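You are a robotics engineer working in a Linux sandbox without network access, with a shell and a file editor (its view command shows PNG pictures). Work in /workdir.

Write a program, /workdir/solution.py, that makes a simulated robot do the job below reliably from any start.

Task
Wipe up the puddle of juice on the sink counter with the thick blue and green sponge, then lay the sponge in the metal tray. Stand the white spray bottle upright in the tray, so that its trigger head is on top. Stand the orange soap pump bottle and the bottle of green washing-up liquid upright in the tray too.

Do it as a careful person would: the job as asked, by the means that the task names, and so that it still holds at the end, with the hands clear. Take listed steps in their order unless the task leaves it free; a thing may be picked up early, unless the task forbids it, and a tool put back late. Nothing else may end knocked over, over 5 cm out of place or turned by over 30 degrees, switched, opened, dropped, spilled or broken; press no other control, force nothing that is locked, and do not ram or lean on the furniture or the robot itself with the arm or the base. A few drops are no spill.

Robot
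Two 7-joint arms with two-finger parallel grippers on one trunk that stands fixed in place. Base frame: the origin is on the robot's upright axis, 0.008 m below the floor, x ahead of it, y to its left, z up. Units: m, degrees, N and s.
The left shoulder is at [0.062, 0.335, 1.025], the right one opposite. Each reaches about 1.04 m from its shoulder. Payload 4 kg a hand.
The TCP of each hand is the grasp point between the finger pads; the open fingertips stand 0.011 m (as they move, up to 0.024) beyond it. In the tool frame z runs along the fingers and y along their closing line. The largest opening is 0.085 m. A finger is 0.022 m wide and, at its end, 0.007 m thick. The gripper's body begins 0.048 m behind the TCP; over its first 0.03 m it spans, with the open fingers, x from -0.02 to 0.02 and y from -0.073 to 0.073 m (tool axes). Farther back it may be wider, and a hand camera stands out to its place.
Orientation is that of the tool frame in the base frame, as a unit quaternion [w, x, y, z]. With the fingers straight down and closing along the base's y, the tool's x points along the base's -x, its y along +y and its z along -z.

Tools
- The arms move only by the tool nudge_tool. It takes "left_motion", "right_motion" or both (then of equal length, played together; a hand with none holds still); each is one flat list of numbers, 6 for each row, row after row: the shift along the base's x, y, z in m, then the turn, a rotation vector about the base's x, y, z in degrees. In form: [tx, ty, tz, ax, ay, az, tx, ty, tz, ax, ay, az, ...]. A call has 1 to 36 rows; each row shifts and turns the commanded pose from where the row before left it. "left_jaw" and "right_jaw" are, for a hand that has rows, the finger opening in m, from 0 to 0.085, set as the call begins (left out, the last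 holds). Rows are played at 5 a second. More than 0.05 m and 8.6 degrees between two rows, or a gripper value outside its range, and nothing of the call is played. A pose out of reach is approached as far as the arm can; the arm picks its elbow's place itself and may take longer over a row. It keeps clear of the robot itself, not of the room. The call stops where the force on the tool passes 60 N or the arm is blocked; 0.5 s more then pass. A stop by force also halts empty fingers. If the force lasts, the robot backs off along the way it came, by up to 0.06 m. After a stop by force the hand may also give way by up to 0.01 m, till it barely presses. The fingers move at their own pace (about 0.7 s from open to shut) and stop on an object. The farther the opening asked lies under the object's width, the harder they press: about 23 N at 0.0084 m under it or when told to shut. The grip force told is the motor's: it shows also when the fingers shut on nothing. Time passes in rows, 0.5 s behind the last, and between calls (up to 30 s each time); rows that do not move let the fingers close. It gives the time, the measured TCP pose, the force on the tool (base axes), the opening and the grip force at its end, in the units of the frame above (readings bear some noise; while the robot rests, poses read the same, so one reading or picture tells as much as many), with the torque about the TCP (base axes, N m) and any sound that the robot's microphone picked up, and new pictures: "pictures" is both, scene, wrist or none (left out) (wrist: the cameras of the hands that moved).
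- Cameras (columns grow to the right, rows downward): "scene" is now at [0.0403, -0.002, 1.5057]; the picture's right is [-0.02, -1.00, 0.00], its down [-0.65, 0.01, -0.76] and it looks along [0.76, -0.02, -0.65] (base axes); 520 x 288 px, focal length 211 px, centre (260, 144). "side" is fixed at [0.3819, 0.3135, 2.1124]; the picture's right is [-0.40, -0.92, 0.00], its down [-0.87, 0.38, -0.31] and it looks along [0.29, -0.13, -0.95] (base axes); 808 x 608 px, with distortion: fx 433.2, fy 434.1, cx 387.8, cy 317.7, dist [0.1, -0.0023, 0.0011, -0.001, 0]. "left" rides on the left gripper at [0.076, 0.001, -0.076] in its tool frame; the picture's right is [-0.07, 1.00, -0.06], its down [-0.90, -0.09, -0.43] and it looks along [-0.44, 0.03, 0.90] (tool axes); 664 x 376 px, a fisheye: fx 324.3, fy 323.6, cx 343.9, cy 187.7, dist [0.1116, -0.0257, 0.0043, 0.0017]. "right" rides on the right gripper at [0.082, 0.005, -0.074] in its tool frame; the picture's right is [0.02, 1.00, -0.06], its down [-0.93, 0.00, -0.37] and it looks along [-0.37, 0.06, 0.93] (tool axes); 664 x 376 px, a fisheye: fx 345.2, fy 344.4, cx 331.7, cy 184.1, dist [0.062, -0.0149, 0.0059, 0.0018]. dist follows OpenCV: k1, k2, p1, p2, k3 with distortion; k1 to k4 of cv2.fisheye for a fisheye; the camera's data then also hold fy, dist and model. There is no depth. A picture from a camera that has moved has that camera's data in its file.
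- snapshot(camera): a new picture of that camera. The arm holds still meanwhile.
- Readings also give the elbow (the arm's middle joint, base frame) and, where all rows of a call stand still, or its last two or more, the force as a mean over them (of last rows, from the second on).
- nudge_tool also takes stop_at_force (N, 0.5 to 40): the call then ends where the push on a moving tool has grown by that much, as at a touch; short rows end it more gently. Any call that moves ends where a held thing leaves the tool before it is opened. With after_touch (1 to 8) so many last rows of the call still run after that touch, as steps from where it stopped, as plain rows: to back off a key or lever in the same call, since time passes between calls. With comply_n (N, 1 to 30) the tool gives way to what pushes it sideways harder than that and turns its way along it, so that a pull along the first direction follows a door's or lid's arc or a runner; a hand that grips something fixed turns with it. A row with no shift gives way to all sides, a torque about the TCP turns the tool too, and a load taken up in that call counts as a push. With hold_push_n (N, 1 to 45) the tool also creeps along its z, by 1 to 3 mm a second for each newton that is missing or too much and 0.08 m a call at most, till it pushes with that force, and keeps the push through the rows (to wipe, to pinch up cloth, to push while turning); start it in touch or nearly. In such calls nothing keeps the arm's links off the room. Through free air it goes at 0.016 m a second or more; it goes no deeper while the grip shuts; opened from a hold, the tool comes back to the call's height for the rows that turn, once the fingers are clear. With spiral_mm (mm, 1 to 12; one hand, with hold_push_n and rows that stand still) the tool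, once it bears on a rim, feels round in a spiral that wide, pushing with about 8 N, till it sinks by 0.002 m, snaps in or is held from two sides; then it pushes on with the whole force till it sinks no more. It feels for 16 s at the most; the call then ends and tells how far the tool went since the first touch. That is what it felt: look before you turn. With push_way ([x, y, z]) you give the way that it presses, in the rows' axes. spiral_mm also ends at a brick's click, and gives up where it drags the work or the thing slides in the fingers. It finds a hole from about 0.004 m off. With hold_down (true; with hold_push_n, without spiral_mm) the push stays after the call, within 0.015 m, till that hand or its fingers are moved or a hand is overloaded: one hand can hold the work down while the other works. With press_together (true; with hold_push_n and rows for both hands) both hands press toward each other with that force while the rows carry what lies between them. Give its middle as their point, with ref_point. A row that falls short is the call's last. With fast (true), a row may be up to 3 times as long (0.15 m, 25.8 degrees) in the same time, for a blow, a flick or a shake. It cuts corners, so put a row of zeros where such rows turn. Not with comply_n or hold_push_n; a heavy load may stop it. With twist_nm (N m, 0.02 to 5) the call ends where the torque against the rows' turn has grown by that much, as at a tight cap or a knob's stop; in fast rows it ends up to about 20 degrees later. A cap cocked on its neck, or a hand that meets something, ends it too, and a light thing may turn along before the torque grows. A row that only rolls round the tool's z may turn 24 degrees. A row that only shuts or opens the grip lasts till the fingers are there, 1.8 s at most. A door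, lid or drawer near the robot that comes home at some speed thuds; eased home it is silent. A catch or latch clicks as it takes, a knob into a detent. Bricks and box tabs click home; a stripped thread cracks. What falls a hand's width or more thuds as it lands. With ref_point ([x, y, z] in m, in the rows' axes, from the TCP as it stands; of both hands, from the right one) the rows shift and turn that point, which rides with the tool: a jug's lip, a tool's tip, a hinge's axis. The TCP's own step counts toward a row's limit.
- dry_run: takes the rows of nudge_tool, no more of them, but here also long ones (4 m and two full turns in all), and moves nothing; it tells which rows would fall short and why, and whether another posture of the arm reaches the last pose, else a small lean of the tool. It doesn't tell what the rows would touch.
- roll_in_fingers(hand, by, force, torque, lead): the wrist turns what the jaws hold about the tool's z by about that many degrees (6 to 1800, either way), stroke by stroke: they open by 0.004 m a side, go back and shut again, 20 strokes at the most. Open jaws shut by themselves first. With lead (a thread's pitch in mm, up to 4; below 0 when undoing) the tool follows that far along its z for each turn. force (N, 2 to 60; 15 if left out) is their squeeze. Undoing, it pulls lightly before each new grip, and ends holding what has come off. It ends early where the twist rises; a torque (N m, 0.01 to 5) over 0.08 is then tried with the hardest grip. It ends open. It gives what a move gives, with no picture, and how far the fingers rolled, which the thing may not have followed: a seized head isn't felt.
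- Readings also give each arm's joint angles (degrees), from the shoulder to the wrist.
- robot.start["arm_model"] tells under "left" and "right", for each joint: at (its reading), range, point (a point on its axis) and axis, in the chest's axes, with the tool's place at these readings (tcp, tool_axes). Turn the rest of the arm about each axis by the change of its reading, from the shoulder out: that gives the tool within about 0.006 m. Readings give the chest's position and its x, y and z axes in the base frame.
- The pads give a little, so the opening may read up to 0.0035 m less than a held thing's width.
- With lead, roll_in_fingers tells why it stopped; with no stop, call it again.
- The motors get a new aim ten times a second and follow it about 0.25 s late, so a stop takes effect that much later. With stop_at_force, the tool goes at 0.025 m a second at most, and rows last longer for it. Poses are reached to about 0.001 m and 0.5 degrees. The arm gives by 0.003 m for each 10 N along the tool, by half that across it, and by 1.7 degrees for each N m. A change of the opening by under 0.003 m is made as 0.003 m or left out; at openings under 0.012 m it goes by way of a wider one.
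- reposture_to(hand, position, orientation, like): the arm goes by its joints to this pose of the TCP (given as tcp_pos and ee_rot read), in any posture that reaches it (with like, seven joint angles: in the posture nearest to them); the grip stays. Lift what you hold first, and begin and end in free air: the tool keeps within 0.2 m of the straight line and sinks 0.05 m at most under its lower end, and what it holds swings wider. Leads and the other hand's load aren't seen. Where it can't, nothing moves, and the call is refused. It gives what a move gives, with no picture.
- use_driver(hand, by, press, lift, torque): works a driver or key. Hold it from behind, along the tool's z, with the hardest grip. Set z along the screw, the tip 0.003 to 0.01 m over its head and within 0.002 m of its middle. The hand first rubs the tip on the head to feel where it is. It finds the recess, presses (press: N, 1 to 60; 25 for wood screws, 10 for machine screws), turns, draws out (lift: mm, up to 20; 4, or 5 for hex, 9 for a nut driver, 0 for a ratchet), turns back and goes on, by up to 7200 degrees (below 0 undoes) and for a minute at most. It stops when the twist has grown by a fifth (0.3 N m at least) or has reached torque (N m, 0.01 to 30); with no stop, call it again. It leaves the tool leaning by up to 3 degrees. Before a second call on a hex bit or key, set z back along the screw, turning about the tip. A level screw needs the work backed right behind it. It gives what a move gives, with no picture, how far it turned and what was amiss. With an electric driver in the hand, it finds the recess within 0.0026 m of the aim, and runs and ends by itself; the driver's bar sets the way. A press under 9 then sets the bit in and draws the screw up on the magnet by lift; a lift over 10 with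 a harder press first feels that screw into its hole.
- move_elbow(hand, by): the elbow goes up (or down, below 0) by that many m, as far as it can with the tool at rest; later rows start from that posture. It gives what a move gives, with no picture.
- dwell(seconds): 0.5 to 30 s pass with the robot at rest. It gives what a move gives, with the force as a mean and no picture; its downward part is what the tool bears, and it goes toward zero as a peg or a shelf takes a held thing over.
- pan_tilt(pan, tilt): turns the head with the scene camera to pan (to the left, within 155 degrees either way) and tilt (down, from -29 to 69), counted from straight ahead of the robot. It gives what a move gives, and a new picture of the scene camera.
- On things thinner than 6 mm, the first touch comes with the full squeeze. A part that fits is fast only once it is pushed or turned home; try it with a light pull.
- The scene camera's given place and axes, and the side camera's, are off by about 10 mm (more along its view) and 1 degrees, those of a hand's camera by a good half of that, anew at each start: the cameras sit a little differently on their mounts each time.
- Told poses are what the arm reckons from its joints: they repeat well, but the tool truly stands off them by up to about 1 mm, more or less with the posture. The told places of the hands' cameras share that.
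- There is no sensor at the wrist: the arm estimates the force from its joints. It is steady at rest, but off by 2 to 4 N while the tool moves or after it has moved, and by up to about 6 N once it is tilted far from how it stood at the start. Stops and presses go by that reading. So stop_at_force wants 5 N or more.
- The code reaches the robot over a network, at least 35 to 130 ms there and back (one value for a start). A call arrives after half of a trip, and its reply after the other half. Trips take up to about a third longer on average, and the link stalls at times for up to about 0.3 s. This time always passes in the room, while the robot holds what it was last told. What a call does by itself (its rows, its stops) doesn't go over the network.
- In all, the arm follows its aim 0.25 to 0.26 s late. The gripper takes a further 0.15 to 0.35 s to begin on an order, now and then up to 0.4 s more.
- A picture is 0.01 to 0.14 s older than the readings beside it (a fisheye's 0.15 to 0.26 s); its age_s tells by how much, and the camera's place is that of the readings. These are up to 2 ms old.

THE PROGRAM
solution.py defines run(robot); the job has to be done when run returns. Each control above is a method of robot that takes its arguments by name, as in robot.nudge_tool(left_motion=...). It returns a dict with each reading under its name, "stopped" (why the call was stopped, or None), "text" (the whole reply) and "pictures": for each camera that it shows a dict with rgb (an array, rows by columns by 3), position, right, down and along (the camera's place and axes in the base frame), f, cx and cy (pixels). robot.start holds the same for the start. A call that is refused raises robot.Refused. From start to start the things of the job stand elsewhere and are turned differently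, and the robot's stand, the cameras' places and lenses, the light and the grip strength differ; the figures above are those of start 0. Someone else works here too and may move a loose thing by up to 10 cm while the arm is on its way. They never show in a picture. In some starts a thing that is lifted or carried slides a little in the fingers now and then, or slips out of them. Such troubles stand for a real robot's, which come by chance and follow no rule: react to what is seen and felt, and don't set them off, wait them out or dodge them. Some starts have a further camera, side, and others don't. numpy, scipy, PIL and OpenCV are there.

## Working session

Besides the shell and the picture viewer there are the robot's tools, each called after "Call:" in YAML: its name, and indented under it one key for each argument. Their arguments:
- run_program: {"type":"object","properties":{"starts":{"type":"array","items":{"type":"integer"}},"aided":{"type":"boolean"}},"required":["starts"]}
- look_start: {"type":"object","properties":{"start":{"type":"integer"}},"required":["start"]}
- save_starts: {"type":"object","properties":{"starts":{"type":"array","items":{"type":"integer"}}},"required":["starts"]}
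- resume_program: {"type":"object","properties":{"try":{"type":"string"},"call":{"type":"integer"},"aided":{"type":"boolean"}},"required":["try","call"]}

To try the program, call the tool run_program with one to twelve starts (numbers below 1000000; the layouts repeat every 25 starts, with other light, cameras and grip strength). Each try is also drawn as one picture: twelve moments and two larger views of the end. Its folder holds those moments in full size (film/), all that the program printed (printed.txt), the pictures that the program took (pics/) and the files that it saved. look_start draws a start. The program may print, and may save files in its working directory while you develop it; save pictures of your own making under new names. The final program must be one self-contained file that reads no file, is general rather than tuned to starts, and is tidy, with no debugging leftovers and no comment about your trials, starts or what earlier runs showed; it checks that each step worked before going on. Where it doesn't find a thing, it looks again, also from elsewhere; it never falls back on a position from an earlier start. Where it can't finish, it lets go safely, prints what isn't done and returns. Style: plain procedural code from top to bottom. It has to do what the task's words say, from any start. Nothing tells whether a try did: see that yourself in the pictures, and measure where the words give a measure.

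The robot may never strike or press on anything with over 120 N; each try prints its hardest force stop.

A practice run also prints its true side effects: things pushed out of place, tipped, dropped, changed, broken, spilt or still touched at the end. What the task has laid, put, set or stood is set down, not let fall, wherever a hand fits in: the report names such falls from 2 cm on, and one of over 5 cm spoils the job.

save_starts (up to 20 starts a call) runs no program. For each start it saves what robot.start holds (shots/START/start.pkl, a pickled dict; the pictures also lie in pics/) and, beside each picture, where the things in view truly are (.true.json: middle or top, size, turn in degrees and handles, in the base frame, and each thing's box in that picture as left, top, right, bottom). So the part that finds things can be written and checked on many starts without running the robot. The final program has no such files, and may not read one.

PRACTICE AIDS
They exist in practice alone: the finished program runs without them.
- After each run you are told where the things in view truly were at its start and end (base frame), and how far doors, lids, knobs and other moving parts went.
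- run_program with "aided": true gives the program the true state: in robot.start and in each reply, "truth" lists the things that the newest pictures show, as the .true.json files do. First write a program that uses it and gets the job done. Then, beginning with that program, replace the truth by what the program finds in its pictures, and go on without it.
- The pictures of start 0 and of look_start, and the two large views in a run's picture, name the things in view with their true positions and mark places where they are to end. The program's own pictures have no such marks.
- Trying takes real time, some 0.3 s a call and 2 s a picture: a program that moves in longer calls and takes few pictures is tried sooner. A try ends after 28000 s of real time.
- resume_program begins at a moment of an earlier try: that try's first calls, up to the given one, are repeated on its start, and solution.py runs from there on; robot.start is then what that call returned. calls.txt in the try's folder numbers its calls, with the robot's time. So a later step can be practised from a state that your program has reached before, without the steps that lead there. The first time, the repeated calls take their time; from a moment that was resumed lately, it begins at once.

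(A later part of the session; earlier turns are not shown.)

```bash
cd /workdir && cat src/30_camera.py src/35_counter.py src/40_things.py
```

```text
# ---------------------------------------------------------------- cameras

def project(view, points):
    """Pixel positions of base-frame points."""
    x, y, z = np.moveaxis((points - view.pose[:3, 3]) @ view.pose[:3, :3], -1, 0)
    radius = np.hypot(x, y) + 1e-9
    scale = np.interp(np.arctan2(radius, z), view.angles, view.radii) / radius
    return np.stack([x * scale, y * scale], -1) * view.focal + view.centre


def sample(image, pixels):
    """Image values at pixel positions, zero outside the picture."""
    flat = np.float32(pixels).reshape(-1, 2)
    rows = np.pad(flat, ((0, -len(flat) % 512), (0, 0))).reshape(-1, 512, 2)
    values = cv2.remap(image, rows, None, cv2.INTER_LINEAR).reshape((-1,) + image.shape[2:])
    return values[:len(flat)].reshape(pixels.shape[:-1] + image.shape[2:])


def fill_hull(image, pixels, value):
    cv2.fillConvexPoly(image, cv2.convexHull(np.int32(np.round(pixels * 16))), value, cv2.LINE_8, 4)


def make_view(world, camera, picture, reading):
    """A picture together with its lens, its place and the robot's state."""
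    angles = np.linspace(0, 1.5, 300)
    if picture.get("model") == "fisheye":
        radii = angles * np.polyval([*picture["dist"][::-1], 1], angles ** 2)
    else:
        radii = np.tan(angles)
    told = pose(picture["position"], np.c_[picture["right"], picture["down"], picture["along"]])
    return SimpleNamespace(camera=camera, rgb=np.asarray(picture["rgb"], np.uint8), reading=reading,
                           told=told, pose=told @ world.mounts[camera], angles=angles, radii=radii,
                           focal=np.array([picture["f"], picture.get("fy", picture["f"])]),
                           centre=np.array([picture["cx"], picture["cy"]]) - 0.5)


def robot_mask(world, view):
    """True where the robot's own arms hide the room."""
    mask = np.zeros(view.rgb.shape[:2], np.uint8)
    ball = grid(*[(-1, 0, 1)] * 3)
    ball = 0.058 * ball / np.maximum(length(ball), 1)[:, None]
    for hand in HANDS:
        boxes = hand_boxes(view.reading[hand + "_width"])[:8 if hand == view.camera else None]
        solids = [transform(tool_pose(view.reading, hand), grid(*box.T)) for box in boxes]
        joints = forward(world.arms[hand], joint_angles(view.reading, hand))[1]
        for first, second in zip(joints[[0, 1, 3]], joints[[1, 3, 5]]):
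            stops = np.linspace(first, second, 6)
            solids += [np.r_[ball + a, ball + b] for a, b in zip(stops, stops[1:])]
        for solid in solids:
            solid = solid[(solid - view.pose[:3, 3]) @ view.pose[:3, 2] > 0.01]
            if len(solid):
                fill_hull(mask, project(view, solid), 1)
    return cv2.dilate(mask, np.ones((7, 7), np.uint8)) > 0


def locate_camera_by_fingers(views):
    """The shift of a hand camera, in its own axes, that lays the pads' edges onto the pictures."""
    first = views[0]
    (_, inner, back), (top, outer, tip) = hand_boxes(first.reading[first.camera + "_width"])[0]
    edges = [[(top, outer, back), (top, outer, tip)], [(top, outer, tip), (top, inner, tip)],
             [(top, inner, back), (top, inner, tip)], [(top, inner, tip), (-top, inner, tip)],
             [(-top, inner, tip), (-top, inner, back)]]
    points = np.array([np.linspace(a, b, 14)[1:-1] * (1, side, 1) for a, b in edges for side in (1, -1)])
    points = transform(tool_pose(first.reading, first.camera), points)
    images = [np.log(cv2.GaussianBlur(np.float32(view.rgb), (0, 0), 1) + 20) for view in views]

    def contrast(shifts):
        pixels = project(first, points - (np.atleast_2d(shifts) @ first.pose[:3, :3].T)[:, None, None])
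        across = np.gradient(pixels, axis=-2)[..., ::-1] * (1, -1)
        across *= 1.5 / length(across)[..., None]
        pixels, across = pixels.reshape(len(pixels), -1, 2), across.reshape(len(pixels), -1, 2)
        steps = [length(sample(image, pixels + across) - sample(image, pixels - across)) for image in images]
        inside = pixels[..., 1] < first.rgb.shape[0] - 3
        return (np.sqrt(np.mean(steps, 0)) * inside).sum(1) / (inside.sum(1) + 10)

    shifts = grid(*[np.arange(-0.012, 0.0121, 0.001)] * 2, np.arange(-0.018, 0.0181, 0.002))
    start = shifts[np.argmax(contrast(shifts))]
    return climb(lambda shift: contrast(shift)[0], start, [0.0005, 0.0005, 0.001], 3)[0]


def ramp(values, zero, one):
    return np.clip((values - zero) / (one - zero), 0, 1)


def chroma(view):
    """The logarithms of red over green and of blue over green."""
    logs = np.log(cv2.GaussianBlur(np.float32(view.rgb), (0, 0), 0.7) + 8)
    return logs[..., ::2] - logs[..., 1:2]


def colour_cast(views):
    """The chroma that grey things have in these pictures."""
    values = np.concatenate([chroma(view)[(view.rgb.min(2) > 70) & (view.rgb.max(2) < 250)] for view in views])
    cast = np.zeros(2, np.float32)
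    for reach in (0.16, 0.12, 0.08, 0.08):
        near = length(values - cast) < reach
        if near.any():
            cast = np.median(values[near], 0)
    return cast


def classify(world, view):
    """Gives the view its map, from 0 to 1, of each colour."""
    red, blue = np.moveaxis(chroma(view) - world.casts[view.camera], -1, 0)
    view.hidden = robot_mask(world, view) | (view.rgb.max(2) < 8)
    bright = cv2.GaussianBlur(np.float32(view.rgb.max(2)), (0, 0), 0.7)
    slope = blue / np.maximum(-red, 0.01)
    grey = ramp(np.hypot(red, blue), 0.2, 0.08)
    white = grey * ramp(bright, 60, 190)
    teal = ramp(-red, 0.15, 0.45) * ramp(abs(slope), 0.45, 0.25)
    view.colours = {
        "grey": grey, "white": white, "teal": teal,
        "label": np.maximum(white, ramp(-red, 0.03, 0.12) * ramp(slope, 0.45, 0.25)),
        "warm": ramp(red, 0.03, 0.13) * ramp(red - blue, 0.15, 0.35),
        "orange": ramp(red, 0.28, 0.55) * ramp(bright, 60, 130),
        "green": ramp(-red - 0.38 * blue, 0.1, 0.3) * ramp(-blue, 0.02, 0.16) * ramp(-slope, 0.2, 0.4),
        "blue": ramp(blue - red, 0.1, 0.28) * ramp(slope, 0.3, 0.5) * ramp(-red, 0, 0.06),
        "yellow": ramp(-blue, 0.12, 0.3) * ramp(red, 0, 0.06) * ramp(red, 0.38, 0.3)}
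    view.colours["foam"] = 0.6 * view.colours["blue"]
    view.colours["glossy green"] = 0.35 + 0.5 * view.colours["green"]
    view.colours["cap"] = 0.2 + grey * (0.5 + 0.3 * ramp(bright / (cv2.blur(bright, (45, 45)) + 1), 1.05, 1.4))
    view.colours["plastic"] = 0.5 + 0.2 * ramp(bright, 90, 40)
    view.colours["clear"] = np.full_like(grey, 0.5)
    return view


def align_on_tiles(world, views):
    """Finds the counter's height, and the cameras' small turns, at which all pictures show
    the same pattern of tiles."""
    area = grid(np.arange(-0.1, 1.3, 0.006), np.arange(-1.1, 1.1, 0.006))
    layers = []
    for view in views:
        yellow, blue = view.colours["yellow"], view.colours["blue"]
        layers.append(np.dstack([yellow - blue, yellow + blue]) * ~view.hidden[..., None])

    def disagreement(images, poses, points):
        seen = np.array([sample(image, project(SimpleNamespace(**dict(vars(view), pose=place)), points))
                         for view, image, place in zip(views, images, poses)])
        sign, weight = seen[..., 0] / (seen[..., 1] + 0.01), ramp(seen[..., 1], 0.5, 0.7)
        mean = (sign * weight).sum(0) / (weight.sum(0) + 1e-6)
        return (sign - mean) * weight, mean, weight

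    def mounts(values):
        result = {"scene": pose(0.008 * values[6:9], turn(0.7 * values[9:12]))}
        for hand, spin in zip(HANDS, (values[:3], values[3:6])):
            view = next(view for view in views if view.camera == hand)
            fingers = (np.linalg.inv(view.told) @ tool_pose(view.reading, hand))[:3, 3]
            result[hand] = pose(fingers, turn(0.4 * spin)) @ pose(-fingers) @ world.mounts[hand]
        return result

    def at_height(points, height):
        return np.c_[points, np.full(len(points), height)]

    def misses(values):
        trial = mounts(values)
        poses = [view.told @ trial[view.camera] for view in views]
        return disagreement(images, poses, at_height(borders, height + 0.03 * values[12]))[0].ravel()

    images = [cv2.GaussianBlur(layer, (0, 0), view.focal[0] / 90) for view, layer in zip(views, layers)]
    poses = [view.pose for view in views]
    height = min(np.arange(0.78, 1.06, 0.01),
                 key=lambda z: np.sum(disagreement(images, poses, at_height(area[::5], z))[0] ** 2))
    _, mean, weight = disagreement(images, poses, at_height(area, height))
    borders = area[(abs(mean) < 0.85) & (weight.sum(0) > 1.9)]
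    values = np.zeros(13)
    for spread in (0.6, 0.4, 0.3, 0.2, 0.2, 0.2, 0.2):
        errors = misses(values)
        slopes = np.array([(misses(values + step) - misses(values - step)) / 0.4 for step in 0.2 * np.eye(13)])
        weighted = slopes / (1 + (errors / spread) ** 2)
        values -= np.linalg.solve(weighted @ slopes.T + 0.5 * np.eye(13), weighted @ errors + 0.5 * values)
    world.mounts, world.height = mounts(values), height + 0.03 * values[12]


def calibrate(world, views):
    """Finds each camera's colour cast and its seat on its mount, and the counter's height."""
    for camera in world.mounts:
        own = [view for view in views if view.camera == camera]
        world.casts[camera] = colour_cast(own)
        if camera in HANDS:
            world.mounts[camera] = pose(locate_camera_by_fingers(own))
    for view in views:
        view.pose = view.told @ world.mounts[view.camera]
        classify(world, view)
    align_on_tiles(world, views)
    for view in views:
        view.pose = view.told @ world.mounts[view.camera]


# ---------------------------------------------------------------- the counter

def mosaic(views, colour, points):
    """The mean share of a colour at these points, and how many pictures show each point."""
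    total = count = 0
    for view in views:
        layers = np.float32(np.dstack([view.colours[colour], np.ones(view.hidden.shape)]) * ~view.hidden[..., None])
        values = sample(layers, project(view, points))
        total, count = total + values[..., 0], count + values[..., 1]
    return total / (count + 1e-6), count


def find_counter(world, views):
    """Finds the direction toward the wall from the borders between the tiles, and how far along it
    the tiles begin and end. The floor may be yellow and the wall blue, so each colour tells only one edge."""
    xs = np.arange(-0.1, 1.5, 0.004)
    points = grid(xs, np.arange(-1.1, 1.1, 0.004), [world.height]).reshape(len(xs), -1, 3)
    tiles, slopes = {}, {}
    for colour in ("blue", "yellow"):
        share, count = mosaic(views, colour, points)
        shown = ndimage.minimum_filter(count, 9) > 1.5
        tiles[colour] = points[(share > 0.6) & shown]
        slopes[colour] = np.dstack([shown * ndimage.gaussian_filter(share, 2, order) for order in ((1, 0), (0, 1))])
    borders = np.maximum(-np.sum(slopes["blue"] * slopes["yellow"], -1), 0)
    heading = heading_of(borders.ravel() @ direction(4 * heading_of(slopes["blue"] - slopes["yellow"]).ravel())) / 4
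    world.wallward = min((direction(angle) for angle in (heading - 90, heading, heading + 90) if abs(angle) < 90),
                         key=lambda way: np.std(tiles["blue"] @ way))

    def edge(colour, sign, percentile):
        rises = np.maximum(sign * slopes[colour] @ world.wallward[:2], 0)
        bins = np.percentile(tiles[colour] @ world.wallward, percentile) + np.arange(-0.15, 0.15, 0.002)
        profile = np.histogram(points @ world.wallward, bins, weights=rises)[0]
        return bins[np.argmax(ndimage.gaussian_filter1d(profile, 2))]

    world.front, world.back = edge("blue", 1, 2), edge("yellow", -1, 97)


def counter_spots(world, spacing, overhang=0.0):
    """A grid of points on the counter, in rows along the wall."""
    xs = np.arange(world.front - overhang, world.back, spacing)
    spots = grid(xs, np.arange(-1.1, 1.1, spacing), [world.height]) @ turn_about_z(heading_of(world.wallward)).T
    return spots.reshape(len(xs), -1, 3)


# ---------------------------------------------------------------- finding the things

# The likeness from which on a thing counts as seen; they are looked for in this order.
LIKE = {SOAP: 0.45, SPRAY: 0.42, SPONGE: 0.6, LIQUID: 0.58, TRAY: 0.4, TOWEL: 0.3}


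def paint(view, shape, place):
    """The window of the picture around a shape, the number of the part that shows in each of
    its pixels, and the pixels that a centimetre spans there. None if it is out of sight."""
    points = transform(place, corners(shape))
    pixels, distances = project(view, points), length(points - view.pose[:3, 3])
    span = int(np.clip(0.01 * view.focal[0] / distances.mean(), 2, 12))
    low = np.maximum(pixels.min(0).astype(int) - span - 2, 0)
    high = np.minimum(pixels.max(0).astype(int) + span + 3, view.hidden.shape[::-1])
    if (high <= low).any():
        return None
    parts = np.zeros((high - low)[::-1], np.uint8)
    ends = np.cumsum([0] + [len(points) for _, points in shape])
    depths = np.add.reduceat(distances, ends[:-1]) / np.diff(ends)
    depths += [colour in ("clear", "plastic") for colour, _ in shape]
    for index in np.argsort(-depths):
        fill_hull(parts, pixels[ends[index]:ends[index + 1]] - low, int(index) + 1)
    return np.s_[low[1]:high[1], low[0]:high[0]], parts, span


def in_sight(world, view, names):
    """True where neither the robot nor one of these things is in the way."""
    shown = ~view.hidden
    for name in names:
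        painted = paint(view, world.shapes[name], world.things[name])
        if painted:
            shown[painted[0]] &= cv2.dilate(painted[1], np.ones((3, 3), np.uint8)) == 0
    return shown


def evidence(world, name, view, place=None):
    """For each colour of a thing, how much each pixel speaks for (+1) or against (-1) it.
    Pixels say nothing where the robot or a nearer thing is in the way."""
    limit = np.inf if place is None or name == TRAY else length((place - view.pose)[:2, 3]) + 0.02
    shown = in_sight(world, view, [other for other, at in world.things.items()
                                   if other not in (name, TRAY) and length((at - view.pose)[:2, 3]) < limit])
    return view, {colour: np.float32((2 * view.colours[colour] - 1) * shown) for colour, _ in world.shapes[name]}, shown


def agreement(evidences, shape, place):
    """The sum of the evidence over the pixels that a shape would cover."""
    total = 0
    for view, gains, _ in evidences:
        painted = paint(view, shape, place)
        for number, (colour, _) in enumerate(shape if painted else [], 1):
            total += gains[colour][painted[0]][painted[1] == number].sum()
    return total


def colour_sums(view, shown, shape, place, colour):
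    """The amount of a colour and the area, in square centimetres, where a shape would show that
    colour; then the same for a band around it."""
    painted = paint(view, shape, place)
    if not painted:
        return np.zeros((2, 2))
    window, parts, span = painted
    inside = np.array([False] + [own.endswith(colour) for own, _ in shape])[parts]
    around = cv2.dilate(np.uint8(inside), np.ones((2 * span + 1,) * 2, np.uint8)) > parts
    patches = [view.colours[colour][window][patch & shown[window]] for patch in (inside, around)]
    return np.array([(patch.sum(), len(patch)) for patch in patches]) / span ** 2


def likeness(evidences, shape, place):
    """Near 1 where the pictures show the shape's colours inside its outline and not around it."""
    contrasts = []
    for colour in {colour.split()[-1] for colour, _ in shape} - {"clear", "plastic", "cap", "foam"}:
        amounts, areas = sum(colour_sums(view, shown, shape, place, colour) for view, _, shown in evidences).T
        contrasts.append(amounts / (areas + 2) @ (1, -0.7))
    return np.mean(contrasts)


def sightings(evidences, shape, place):
    """In how many of the pictures a shape would show; a part of it counts as a part."""
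    points = transform(place, corners(shape))
    return sum(sample(np.float32(shown), project(view, points)).mean() for view, _, shown in evidences)


def resting_poses(world, name, upset):
    """The ways in which a thing can rest on the counter at the origin, before any turn about z."""
    spins = [(0, 0, 0)]
    if upset and name not in (TRAY, TOWEL):
        spins += [(90, 0, 0), (180 if name == SPONGE else -90, 0, 0)]
    shape = world.shapes[name]
    return [pose((*-(axes @ shape[0][1].mean(0))[:2], -(corners(shape) @ axes[2]).min()), axes) for axes in turn(spins)]


def rough_places(world, name, views, spots, rest):
    """The few spots and turns at which sample points of the shape best meet their colours."""
    turns = np.arange(0, 180 if name == TRAY else 360, 20)
    scores = np.zeros((len(turns), len(spots)))
    for view in views:
        shown = evidence(world, name, view)[2]
        for colour, points in world.shapes[name]:
            middle = points.mean(0)
            probes = [(middle, 1)]
            if name == TRAY:
                probes = [(middle + scale * (point - middle), weight) for point in points[1:12:3]
                          for scale, weight in ((0.4, 1), (0.85, 1), (1.2, -1))]
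            for probe, weight in probes if colour != "clear" else []:
                offsets = turn_about_z(turns) @ transform(rest, [probe])[0]
                pixels = project(view, spots + offsets[:, None])
                scores += weight * sample(np.float32((view.colours[colour] - 0.25) * shown), pixels)
    found = []
    for _ in range(8):
        row, column = np.unravel_index(np.argmax(scores), scores.shape)
        found.append([*spots[column, :2], turns[row]])
        scores[:, length(spots - spots[column]) < 0.05] = -np.inf
    return found


def find(world, name, views, around=None, upset=False):
    """The resting pose of a thing that fits the pictures best, and its likeness."""
    spots = counter_spots(world, 0.012, 0.04).reshape(-1, 3)
    if around is not None:
        spots = spots[length((spots - around)[:, :2]) < (0.35 if upset else 0.16)]
    shape, candidates = world.shapes[name], []

    def placed(values, rest):
        spot = np.array([*values[:2], world.height])
        raised = name != TRAY and TRAY in world.things and depth_in_tray(world, spot) > 0
        return pose(spot + raised * TRAY_FLOOR * UP, turn_about_z(values[2])) @ rest

    def settle(values, rest, strides, rounds):
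        seen = [evidence(world, name, view, placed(values, rest)) for view in views]
        values, score = climb(lambda trial: agreement(seen, shape, placed(trial, rest)), values, strides, rounds)
        place = placed(values, rest)
        in_view = ramp(sightings(seen, shape, place), 0, 0.5 * len(views))
        return SimpleNamespace(values=values, rest=rest, score=score, likeness=in_view * likeness(seen, shape, place))

    for rest in resting_poses(world, name, upset):
        for values in rough_places(world, name, views, spots, rest):
            candidates.append(settle(values, rest, (0.01, 0.01, 20), 1))
    best = max(candidates, key=lambda fit: fit.likeness)
    best = max((settle(best.values + (0, 0, spin), best.rest, (0.006, 0.006, 20), 2) for spin in (0, 90, 180, 270)),
               key=lambda fit: fit.score)
    best = settle(best.values, best.rest, (0.002, 0.002, 4), 3)
    return placed(best.values, best.rest), best.likeness


def depth_in_tray(world, points):
    """How far points lie inside the tray's rim, seen from above."""
    local = (points - world.things[TRAY][:3, 3]) @ world.things[TRAY][:3, :2]
    return (corners(world.shapes[TRAY]).max(0)[:2] - abs(local)).min(-1)


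def fit_tray_size(world, views):
    """Refines the tray's pose together with its size."""
    place = world.things[TRAY]
    seen = [evidence(world, TRAY, view) for view in views]

    def moved(values):
        return place @ pose((*values[:2], 0), turn_about_z(values[2]))

    best, _ = climb(lambda values: agreement(seen, tray_shape(values[3]), moved(values)),
                    (0, 0, 0, 0.36), (0.004, 0.004, 2, 0.01), 4)
    world.things[TRAY], world.shapes[TRAY] = moved(best), tray_shape(best[3])


def search(world, name, views, around=None):
    """Looks for a thing, standing or else lying, and notes its pose. Tells whether it was found."""
    place, quality = find(world, name, views, around)
    if quality < LIKE[name] + 0.15:
        place, quality = find(world, name, views, around, upset=True)
    if quality < LIKE[name]:
        return False
    new, world.things[name] = name not in world.things, place
    if new and name == TRAY:
        fit_tray_size(world, views)
    return True


def relocate(world, name, views):
    """Follows a thing that was seen before. Tells whether these pictures show it."""
    place, shape = world.things[name], world.shapes[name]
    views = [view for view in views if name != TRAY or view.pose[2, 3] > world.height + 0.45]
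    seen = [evidence(world, name, view, place) for view in views]
    if sightings(seen, shape, place) < 0.6:
        return False

    def moved(values):
        return pose(place[:3, 3] + (*values[:2], 0), turn_about_z(values[2]) @ place[:3, :3])

    best, _ = climb(lambda values: agreement(seen, shape, moved(values)), (0, 0, 0), (0.004, 0.004, 6), 4)
    if length(best[:2]) > 0.015 or likeness(seen, shape, moved(best)) < 0.75 * LIKE[name]:
        return search(world, name, views, place[:3, 3])
    world.things[name] = moved(best)
    return True


def locate_in_hand(world, hold, views):
    """The pose of the held thing, which may have slid down or swung between the fingers.
    Each change has to earn its price in evidence."""
    tool, before = tool_pose(world.reading, hold.hand), world.things[hold.name]
    shape = [(colour.split()[-1], points) for colour, points in world.shapes[hold.name]]
    seen = [evidence(world, hold.name, view, before) for view in views]
    weights = [length(transform(before, corners(shape)) - view.pose[:3, 3]).min() ** 1.5 for view in views]
    for view, gains, shown in seen:
        for colour in gains:  # evidence counts from midway between the thing and its background
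            amounts, areas = colour_sums(view, shown, shape, before, colour).T
            gains[colour] -= np.clip(np.mean((2 * amounts - areas) / (areas + 0.5)), -0.8, 0.8) * shown

    def moved(values):
        swing, spin, lean = values[3:]
        tipping = turn((0, swing, 0) + lean * np.cross((0, 1, 0), hold.grip[2, :3]))
        return tool @ pose(values[:3], tipping) @ np.linalg.inv(hold.grip) @ pose(axes=turn_about_z(spin))

    def score(values):
        total = np.dot([agreement([one], shape, moved(values)) for one in seen], weights)
        price = abs(values) @ (1, 5, 1, 0.006, 0.0005, 0.007) + 20 * max(tool[2, :3] @ values[:3], 0)
        return total - abs(total) * price

    start = max((np.r_[-slide * tool[2, :3], 0, 0, 0] for slide in np.arange(0, 0.05, 0.004)), key=score)
    return moved(climb(score, start, (0.006, 0.002, 0.006, 4, 8, 4), 4)[0])
```

```bash
cd /workdir && cat src/45_puddle.py src/50_room.py src/55_plan.py
```

```text
# ---------------------------------------------------------------- finding the puddle

def bare_counter(world, views, points):
    """A top view of a 2 mm grid on the counter, without the robot and the things. Juice absorbs
    green light, so it gives the slopes of green and of green over red, and the bends of green."""
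    derivatives = weights = 0
    for view in views:
        shown = in_sight(world, view, world.things)
        shown &= cv2.blur(view.colours["warm"] + view.colours["blue"], (5, 5)) > 0.5
        pixels = project(view, points)
        weight = cv2.erode(np.float32(sample(np.float32(shown), pixels) > 0.99), np.ones((9, 9), np.uint8))
        weight *= (view.focal[0] / 300 / length(points - view.pose[:3, 3])) ** 2
        red, green, _ = np.moveaxis(np.log(sample(np.float32(view.rgb), pixels) + 20), -1, 0)
        layers = [(green, (1, 0)), (green, (0, 1)), (green - red, (1, 0)), (green - red, (0, 1)),
                  (green, (2, 0)), (green, (1, 1)), (green, (0, 2))]
        derivatives = derivatives + weight * [ndimage.gaussian_filter(layer, 1.4, order) for layer, order in layers]
        weights = weights + weight
    return np.split(derivatives / (weights + 1e-9), [2, 4])


def redness(world, views, outline):
    """For the visible points inside an outline, how much redder they are than the tile around."""
    middle = outline.mean(0)
    scales = np.r_[np.sqrt(np.linspace(0.02, 0.9, 12)), 1.4, 1.5, 1.6]
    points = middle + scales[:, None, None] * (outline - middle)
    total = weights = 0
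    for view in views:
        pixels = project(view, points)
        shown = cv2.erode(np.float32(in_sight(world, view, world.things)), np.ones((5, 5), np.uint8))
        shown = (sample(shown, pixels) > 0.99) & (sample(view.colours["warm"], pixels) > 0.5)
        red = sample(chroma(view), pixels)[..., 0]
        if shown[12:].sum() > 20:
            weight = shown[:12] * view.focal[0] / length(middle - view.pose[:3, 3])
            total, weights = total + weight * (red[:12] - np.median(red[12:][shown[12:]])), weights + weight
    return np.extract(weights, total / np.maximum(weights, 1))


def find_puddle(world, views, least):
    """The oval on the tiles along which a sharp, dark rim is most distinct, and the juice's tint.
    None if it is less distinct than asked."""
    points = counter_spots(world, 0.002)
    slopes, tints, bends = (part / (ndimage.uniform_filter(np.linalg.norm(part, axis=0), 15) + 0.002)
                            for part in bare_counter(world, views, points))
    normals = direction(np.arange(0, 360, 10))[:, :2]

    def along(factors, layers):
        return np.float32(np.clip(np.tensordot(factors, layers, 1), -1, 1))

    rims = [along([x * x, 2 * x * y, y * y], bends) + along([x, y], tints)
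            + np.roll(along([x, y], slopes), (-round(1.5 * x), -round(1.5 * y)), (0, 1)) / 2 for x, y in normals]
    outline, best = None, least
    for radius, heading in grid(np.arange(13, 27, 1.5), np.arange(0, 180, 30)):
        oval = turn_about_z(heading)[:2, :2] * (radius * 1.15, radius / 1.15)
        offsets = np.int32(np.round(normals @ oval / length(normals @ oval)[:, None] @ oval.T))
        arcs = np.array([np.roll(rim, -offset, (0, 1)) for rim, offset in zip(rims, offsets)])
        arcs = arcs.reshape((9, -1) + arcs.shape[1:]).mean(1) / 2.5
        scores = (arcs.mean(0) - 0.5 * arcs.std(0)) * np.sqrt(radius / 20)
        if scores.max() > best:
            middle = np.unravel_index(np.argmax(scores), scores.shape)
            outline, best = points[tuple(np.clip(middle + offsets, 0, np.array(scores.shape) - 1).T)], scores.max()
    if outline is None:
        return None
    tint = np.median(np.r_[redness(world, views, outline), 0])
    return SimpleNamespace(outline=outline, tint=tint, passes=0, gone=False)


def juice_left(world, views):
    """Whether the puddle's tint or its rim still shows."""
    puddle, rim = world.puddle, find_puddle(world, views, 0.42)
    stained = redness(world, views, puddle.outline) > max(0.6 * puddle.tint, 0.04)
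    return (stained.sum() >= 0.02 * len(stained)
            or rim is not None and length((rim.outline - puddle.outline).mean(0)) < 0.04)


# ---------------------------------------------------------------- reach and room

def wrist_and_elbow(arm, poses):
    """Where they are for these tool poses if the elbow is held high."""
    wrist = poses[..., :3, 3] - arm.hand * poses[..., :3, 2]
    span = length(wrist - arm.shoulder)[..., None]
    line = (wrist - arm.shoulder) / span
    rise = UP - line * line[..., 2:]
    back = (span ** 2 + arm.fore ** 2 - arm.upper ** 2) / (2 * span)
    height = np.sqrt(np.maximum(arm.fore ** 2 - back ** 2, 0))
    return wrist, wrist - back * line + height * rise / length(rise)[..., None]


def strain(arm, poses, name):
    """How awkward tool poses are for an arm that holds a thing: nearly stretched or folded, the wrist
    straight or sharply bent, or too great a load on the shoulder. Infinite if they are out of reach."""
    wrist, elbow = wrist_and_elbow(arm, poses)
    bend = np.degrees(np.arccos(np.clip(np.sum((wrist - elbow) * poses[..., :3, 2], -1) / arm.fore, -1, 1)))
    span = length(wrist - arm.shoulder)
    slack = arm.upper + arm.fore - span
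    moment = 20 * (elbow + wrist - 2 * arm.shoulder) + (12.5 + WEIGHT[name]) * (poses[..., :3, 3] - arm.shoulder)
    cost = (ramp(slack, 0.06, 0.008) ** 2 + ramp(span, 0.42, 0.27) ** 2 + ramp(bend, 70, 112) ** 2
            + ramp(bend, 22, 5) ** 2 + 10 * ramp(length(moment[..., :2]), 33, 38) ** 3)
    return np.where((slack > 0.008) & (span > 0.27) & (bend < 112) & (poses[..., 2, 2] < 0.1), cost, np.inf)


def limbs(shoulder, wrist, elbow):
    """Points along the upper arm and the forearm."""
    return np.concatenate([np.linspace((shoulder + elbow) / 2, elbow, 4, axis=-2),
                           np.linspace(elbow, wrist, 6, axis=-2)], -2)


def track(arm, joints, path):
    """The joint angles at the end of a path and points along the arm on the way, if the joints
    always move as little as they can and the elbow is kept up. None if the arm can't follow."""
    limits, passed = arm.limits + (4, -4), []
    if abs(joints[2]) < 55:
        limits[2] = -35, 35
    for target in path:
        for _ in range(12):
            tool, points, axes = forward(arm, joints)
            miss = np.r_[(target - tool)[:3, 3], np.radians(turn_between(tool, target))]
            if length(miss) < 0.004:
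                break
            slopes = np.r_[np.cross(axes, tool[:3, 3] - points).T, axes.T]
            change = np.degrees(slopes.T @ np.linalg.solve(slopes @ slopes.T + 1e-5 * np.eye(6), miss))
            if abs(joints[2]) >= limits[2, 1] and change[2] * joints[2] > 0:
                slopes[:, 2] = 0
                change = np.degrees(slopes.T @ np.linalg.solve(slopes @ slopes.T + 1e-5 * np.eye(6), miss))
            joints = np.clip(joints + change / max(1, length(change) / 20), *limits.T)
        else:
            return None
        passed.append(limbs(*points[[1, 5, 3]]))
    return joints, np.array(passed)


def obstacles(world, without=None, rim=True):
    """Points of the things on the counter."""
    points = [transform(place, BULK[name]) for name, place in world.things.items() if name not in (TRAY, without)]
    if rim:
        outline = corners(world.shapes[TRAY])[-12:] - 0.01 * UP
        points.append(transform(world.things[TRAY], np.concatenate(np.linspace(outline, np.roll(outline, 1, 0), 20))))
    return cKDTree(np.concatenate([np.empty((0, 3))] + points))


def gaps(world, boxes, poses, points):
    """For each pose of some boxes, their distance to the nearest point or the wall, up to ROOM."""
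    low, high = boxes.min((0, 1)) - ROOM, boxes.max((0, 1)) + ROOM
    middles = transform(poses, [(low + high) / 2])[:, 0]
    nearby = points.query_ball_point(middles.mean(0), length(middles - middles.mean(0)).max() + length(high - low) / 2)
    local = np.swapaxes(poses[:, :3, :3], 1, 2) @ (points.data[nearby].T - poses[:, :3, 3:])
    near = ((local > low[:, None]) & (local < high[:, None])).all(1)
    local = np.swapaxes(local, 1, 2)[near][:, None]
    distances = length(np.maximum(np.maximum(boxes[:, 0] - local, local - boxes[:, 1]), 0)).min(1)
    result = np.minimum(world.back + 0.008 - extent(boxes, poses, world.wallward), ROOM)
    np.minimum.at(result, np.nonzero(near)[0], distances)
    return result


def extent(boxes, poses, way):
    """For each pose of some boxes, how far they reach in a direction."""
    return (boxes * (way @ poses[:, :3, :3])[:, None, None]).max(2).sum(2).max(1) + poses[:, :3, 3] @ way


def cramp(gap):
    """The cost of passing something at this distance."""
    return 3 * (1 - np.maximum(gap, 0) / ROOM) ** 3 + 20 * ramp(gap, 0.008, 0)


def arm_cramp(world, arm_points, points):
    distances, _ = points.query(arm_points, distance_upper_bound=2 * ROOM)
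    distances = np.minimum(distances, np.maximum(arm_points[..., 2] - world.height,
                                                 world.front - 0.05 - arm_points @ world.wallward))
    return cramp(np.minimum(distances.min(1) - 0.05, ROOM))


def hand_cramp(world, hand, poses, opening, points):
    """The cost of having the hand and arm at these poses; infinite if they meet the counter."""
    arm, boxes = world.arms[hand], hand_boxes(opening)
    cost = (cramp(gaps(world, boxes, poses, points))
            + arm_cramp(world, limbs(arm.shoulder, *wrist_and_elbow(arm, poses)), points))
    return np.where(-extent(boxes, poses, -UP) > world.height + 0.001, cost, np.inf)


def best_path(world, hand, joints, paths, cost_along, points):
    """The cheapest of these paths that the arm can follow, with its cost and last joint angles."""
    options = []
    for path in map(steps, paths):
        costs = cost_along(path)
        options.append((costs.max() + costs.mean() + length(np.diff(path[:, :3, 3], axis=0)).sum(), path))
    best = SimpleNamespace(cost=np.inf, path=None, joints=joints)
    for cost, path in sorted(options, key=lambda option: option[0]):
        tracked = cost < best.cost and track(world.arms[hand], joints, path)
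        if tracked:
            cost += arm_cramp(world, tracked[1], points).max() + ramp(abs(tracked[0][::2]).max(), 120, 175)
            if cost < best.cost:
                best = SimpleNamespace(cost=cost, path=path, joints=tracked[0])
    return best


def ready_joints(arm, place):
    """A posture high over the things that faces a tool pose, with the elbow up and the wrist unwound."""
    inward = arm.signs[0] * heading_of(wrist_and_elbow(arm, place)[0] - arm.shoulder)
    return np.array([min(inward, 45), 5, 0, 45, 0, 85, 0])


def plan_route(world, hand, place, opening, joints=None):
    """A way for the empty hand from high up to a pose among the things, or, given its joint
    angles there, the way back up."""
    arm, points = world.arms[hand], obstacles(world)
    top = forward(arm, ready_joints(arm, place))[0]
    vias = [place, backed(place, 0.08)]
    for height in (0.1, 0.25):
        reach = wrist_and_elbow(arm, place)[0] + height * UP - arm.shoulder
        vias.append(shifted(place, height * UP - max(1 - (arm.upper + arm.fore - 0.03) / length(reach), 0) * reach))
    if joints is None:
        joints, paths = ready_joints(arm, place), [[top, via, place] for via in vias]
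    else:
        paths = [[place, via, pose(top[:3, 3], end[:3, :3])] for end in blend(top, place, (0, 0.5, 1)) for via in vias]
    return best_path(world, hand, joints, paths, lambda path: hand_cramp(world, hand, path, opening, points), points)


# ---------------------------------------------------------------- planning to move a thing

def grasps(point, headings, pitches, width, opening, cost, skews=((0, 0, 0),), short=0.008):
    """Ways to pinch a thing at a point of its own frame. With a skew the hand comes turned by
    that much, and the thing turns into line as the fingers close."""
    result = []
    for heading, pitch, roll in grid(headings, pitches, (0, 180)):
        axes = tool_axes(heading, pitch) @ turn_about_z(roll)
        result += [SimpleNamespace(arrival=backed(pose(point, turn(skew) @ axes), short),
                                   grip=backed(pose(point, axes), short), width=width, opening=opening,
                                   cost=cost + 0.6 * (roll > 0)) for skew in skews if pitch < 90 or roll == 0]
    return result


def lying_grasps(name, height, width, cost=0):
    """Ways to pinch a lying bottle at this height. A hand that leans aside opens less, to stay off the counter."""
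    result = []
    for lean in (-40, -30, -15, 0, 15, 30, 40):
        opening = min(width + 0.042 - 0.0008 * abs(lean), OPEN)
        boxes = hand_boxes(opening)
        for grasp in grasps((0, 0, height), (lean - 90, lean + 90), (-50, -35, -15, 12, 25, 40, 55, 68), width,
                            opening, cost + abs(lean) / 15, short=0.008 + 0.0002 * abs(lean)):
            points = transform(np.linalg.inv(grasp.grip), BULK[name])[:, None]
            if not ((points > boxes[:, 0] - 0.002) & (points < boxes[:, 1] + 0.002)).all(2).any():
                result.append(grasp)
    return result


# The fingers stay clear of the trigger and the pump; headings count from the nozzle or the spout.
GRASPS = {
    SPONGE: [grasp for lean in (0, 8, 16, 24, 32) for grasp in grasps(
        (0, 0, 0.024), (0, 180), (60, 70, 80, 90), 0.048, OPEN, lean / 25, {(lean, 0, 0), (-lean, 0, 0)})],
    SPRAY: (grasps((0, 0, 0.252), [0], range(10, 91, 10), 0.024, 0.07, 0)
            + grasps((0, 0, 0.252), [180], range(50, 91, 10), 0.024, 0.07, 0)
            + grasps((0.01, 0, 0.254), [180], range(10, 41, 10), 0.024, 0.07, 0.2)
            + grasps((0, 0, 0.197), range(-30, 31, 15), [8], 0.029, 0.075, 0.1)
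            + grasps((0, 0, 0.196), (-45, 45), [8], 0.029, 0.075, 0.3)
            + grasps((0, 0, 0.185), (-105, -90, -75, -60, 60, 75, 90, 105), [10], 0.036, 0.07, 0.8)),
    SOAP: (grasps((0, 0, 0.13), np.arange(0, 360, 15) - 127, [12], 0.026, 0.075, 0.2)
           + grasps((0, 0, 0.13), np.arange(-105, 106, 15) - 127, [20], 0.026, 0.075, 0)
           + grasps((0, 0, 0.13), np.arange(-75, 76, 15) - 127, [32], 0.026, 0.075, 0)
           + grasps((0, 0, 0.13), np.arange(-30, 31, 15) - 127, (45, 60), 0.026, 0.075, 0.2)),
    LIQUID: grasps((0, 0, 0.19), range(0, 360, 15), (12, 22, 35, 50, 70), 0.031, 0.075, 0),
}
LYING_GRASPS = {SPRAY: lying_grasps(SPRAY, 0.185, 0.034),
                SOAP: lying_grasps(SOAP, 0.13, 0.026) + lying_grasps(SOAP, 0.04, 0.064, 3),
                LIQUID: lying_grasps(LIQUID, 0.19, 0.031)}


def level_of(name, poses):
    """The height of a thing's lowest point."""
    return transform(poses, corners(SHAPES[name]))[..., 2].min(-1)


def at_level(name, poses, height):
    return shifted(poses, np.multiply.outer(height - level_of(name, poses), UP))


def upright(place):
    """The pose with the least turn that brings the thing's top up."""
    axis = np.cross(place[:3, 2], UP)
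    return pose(place[:3, 3], turn(axis / (length(axis) + 1e-9) * tilt_of(place)) @ place[:3, :3])


def settled(world, name, place):
    """The pose with the least turn in which the thing can rest, standing or lying."""
    rests = [pose(axes=rest[:3, :3]) for rest in resting_poses(world, name, True)]
    rest = min(rests, key=lambda rest: tilt_of(place @ rest.T))
    return upright(place @ rest.T) @ rest


def make_goals(poses, costs, sweep=((0, 0, 0),)):
    """Where a thing may go and at what cost; the sweep is a way that it has to slide from there."""
    return SimpleNamespace(poses=poses, costs=costs, sweep=pose(sweep))


def free_corners(world, name):
    """The corners of the tray that no other thing stands near."""
    taken = [(place - world.things[TRAY])[:3, 3] @ world.things[TRAY][:3, :2] for other, place in world.things.items()
             if other not in (name, TRAY) and depth_in_tray(world, place[:3, 3]) > 0]
    return [corner for corner in TRAY_CORNERS if not any((spot * corner > 0).all() for spot in taken)]


def tray_goals(world, name, wanted):
    """Upright poses near some corners of the tray."""
    table = grid(np.arange(0, 360, 15), (0.024, 0.045, 0.08, 0.12), (0.024, 0.045), range(len(wanted)))
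    spins, insets, corner = turn_about_z(table[:, 0]), table[:, 1:3], np.array(wanted)[np.int32(table[:, 3])]
    footprints = (SHAPES[name][0][1] @ np.swapaxes(spins, 1, 2)).max(1)[:, :2]
    spots = corner * (corners(world.shapes[TRAY]).max(0)[:2] - footprints - insets)
    poses = world.things[TRAY] @ pose(np.c_[spots, np.full(len(spots), TRAY_FLOOR)], spins)
    depth = poses[:, :3, 3] @ world.wallward - world.front
    return make_goals(poses, 6 * insets.sum(1) + (3 * depth if name == SPONGE else 5 * ramp(depth, 0.02, -0.03)))


def rim_distance(world, name, poses):
    """How far the foot of a thing, or all of it if it lies, keeps from the tray's rim, seen from above."""
    points = SHAPES[name][0][1] if tilt_of(poses[0]) < 45 else BULK[name][::5]
    depths = depth_in_tray(world, transform(poses, points))
    return np.maximum(depths.min(1), -depths.max(1))


def spare_goals(world, name, places, extra_cost):
    """Poses on level ground, shifted and turned from these places, for setting a thing down in between."""
    offsets = np.linspace(-1, 1, 19)
    table, kept = grid(*[0.42 * offsets * abs(offsets) ** 0.5] * 2, [0], np.arange(0, 360, 45)), []
    for place in places:
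        poses = pose(at_level(name, place, world.height)[:3, 3] + table[:, :3],
                     turn_about_z(table[:, 3]) @ place[:3, :3])
        middles = transform(poses, [SHAPES[name][0][1].mean(0)])[:, 0]
        poses[:, 2, 3] += TRAY_FLOOR * (depth_in_tray(world, middles) > 0)
        clear = np.minimum(rim_distance(world, name, poses) - 0.004, middles @ world.wallward - world.front - 0.02)
        costs = cramp(np.minimum(clear, ROOM)) + 10 * (clear < 0) + extra_cost(poses)
        best = np.argsort(costs)[:400]
        kept.append((poses[best], costs[best]))
    return make_goals(*map(np.concatenate, zip(*kept)))


def carry_paths(world, hold, tool, goal):
    """Ways for a hand to lift its thing and bring it above a goal; the direct one comes first."""
    end = goal @ hold.grip
    middle, across = blend(tool, end, [0.5])[0], direction(heading_of((end - tool)[:3, 3]) + 90)
    inward = -0.12 * direction(heading_of(middle[:3, 3] - world.arms[hold.hand].shoulder))
    detours = [([], LIFT), ([], 0.07), ([shifted(tool, inward)], LIFT), ([shifted(end, inward)], LIFT)]
    detours += [([shifted(middle, aside * across)], LIFT) for aside in (-0.16, -0.07, 0.07, 0.16)]
    return [np.r_[[tool], at_level(hold.name, steps([tool, *via, end]) @ np.linalg.inv(hold.grip),
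                                   world.height + height) @ hold.grip] for via, height in detours]


def plan_carry(world, hold, joints, tool, goals):
    """The way from this tool pose to the best of the goals, for a thing in the hand. The goals are
    judged in stages, the cheapest first: by the reach, by the room there, and by the way there."""
    arm, points, things = world.arms[hold.hand], obstacles(world, hold.name), obstacles(world, hold.name, rim=False)

    def crowding(tools, opening):
        cost = (hand_cramp(world, hold.hand, tools, opening, points)
                + cramp(gaps(world, BOXES[hold.name], tools @ np.linalg.inv(hold.grip), things)))
        return np.minimum(cost, 2 * HOPELESS)

    def cost_along(tools):
        away = ramp(length((tools - tool)[:, :2, 3]), 0.005, 0.05)
        return away * (crowding(tools, hold.width) + np.minimum(strain(arm, tools, hold.name), 10) / 2)

    ends = goals.poses[:, None] @ goals.sweep @ hold.grip
    ends = np.concatenate([ends, backed(ends[:, -1:], 0.06)], 1)
    stations = np.concatenate([ends, shifted(ends[:, :1], LIFT * UP)], 1)
    spins = turn_between(tool, ends[:, 0])
    costs = goals.costs + strain(arm, stations, hold.name).max(1) + length(spins) / 300
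    best, judged, tried = SimpleNamespace(cost=np.inf), set(), 0
    while costs.min() < min(best.cost, HOPELESS) and len(judged) < 80 and tried < min(2 + best.cost / 4, 8):
        index = np.argmin(costs)
        alike = (length(spins - spins[index]) < 20) & (length((goals.poses - goals.poses[index])[:, :3, 3]) < 0.04)
        if index not in judged:
            judged.add(index)
            extra = crowding(ends[index], hold.width + 0.025).max()
            costs[index] += extra
            costs[alike] += 0.2 * (extra > 10)
            continue
        paths = carry_paths(world, hold, tool, goals.poses[index])
        direct = cost_along(steps(paths[0])).max() < 0.3
        way = best_path(world, hold.hand, joints, paths[:1] if direct else paths, cost_along, points)
        if way.cost + costs[index] < best.cost and track(arm, way.joints, steps([way.path[-1], *ends[index]])):
            best = SimpleNamespace(cost=way.cost + costs[index], path=way.path, goal=goals.poses[index])
        costs[alike] += 0.3
        costs[index], tried = np.inf, tried + 1
    return best


def plan_pick(world, name, goals, effort=4):
    """The best hand and grasp for bringing a thing to one of the goals, and the way there."""
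    place, points, options = world.things[name], obstacles(world, name), []
    choices = LYING_GRASPS[name] if name in BOTTLES and tilt_of(place) > 45 else GRASPS[name]
    arrivals = place @ np.array([grasp.arrival for grasp in choices])
    for hand in HANDS:
        arm = world.arms[hand]
        stations = np.stack([arrivals, backed(arrivals, HOVER), shifted(arrivals, LIFT * UP)], 1)
        for grasp, tools, cost in zip(choices, stations, strain(arm, stations, name).max(1)):
            if np.isfinite(cost):
                cost += (grasp.cost + hand_cramp(world, hand, tools[:2], grasp.opening, points).max()
                         + length(turn_between(forward(arm, ready_joints(arm, tools[1]))[0], tools[0])) / 200)
                least = np.min(goals.costs + strain(arm, goals.poses @ grasp.grip, name))
                options.append((cost + least, cost, hand, grasp, tools[0]))
    best, found = SimpleNamespace(cost=np.inf), 0
    for _, cost, hand, grasp, arrival in sorted(options, key=lambda option: option[0])[:16]:
        if found >= effort:
            break
        route = plan_route(world, hand, backed(arrival, HOVER), grasp.opening)
        closed_in = route.path is not None and track(world.arms[hand], route.joints, steps([route.path[-1], arrival]))
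        if closed_in:
            hold = SimpleNamespace(name=name, hand=hand, grip=grasp.grip, taken=grasp.grip, width=grasp.width)
            carry = plan_carry(world, hold, closed_in[0], arrival, goals)
            found += (carry.cost < HOPELESS) / max(1, carry.cost / 2)
            if cost + route.cost + carry.cost < best.cost:
                best = SimpleNamespace(cost=cost + route.cost + carry.cost, hold=hold, opening=grasp.opening,
                                       route=route.path, arrival=arrival, goal=carry.goal)
    return best


def choose_corner(world, names, later):
    """Which of these things goes into which corner of the tray now, so that the later ones fit too.
    The corner is None if there is no direct way."""
    choices = []
    for name in names:
        for corner in free_corners(world, name):
            plan = plan_pick(world, name, tray_goals(world, name, [corner]), effort=1)
            if plan.cost < HOPELESS:
                after = SimpleNamespace(**dict(vars(world), things={**world.things, name: plan.goal}))
                rest = [plan_pick(after, other, tray_goals(after, other, free_corners(after, other)), effort=1).cost
                        for other in later if other != name]
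                choices.append((plan.cost + np.minimum(rest, HOPELESS).sum() + 6 * names.index(name), name, corner))
    return min(choices)[1:] if choices else (names[0], None)
```

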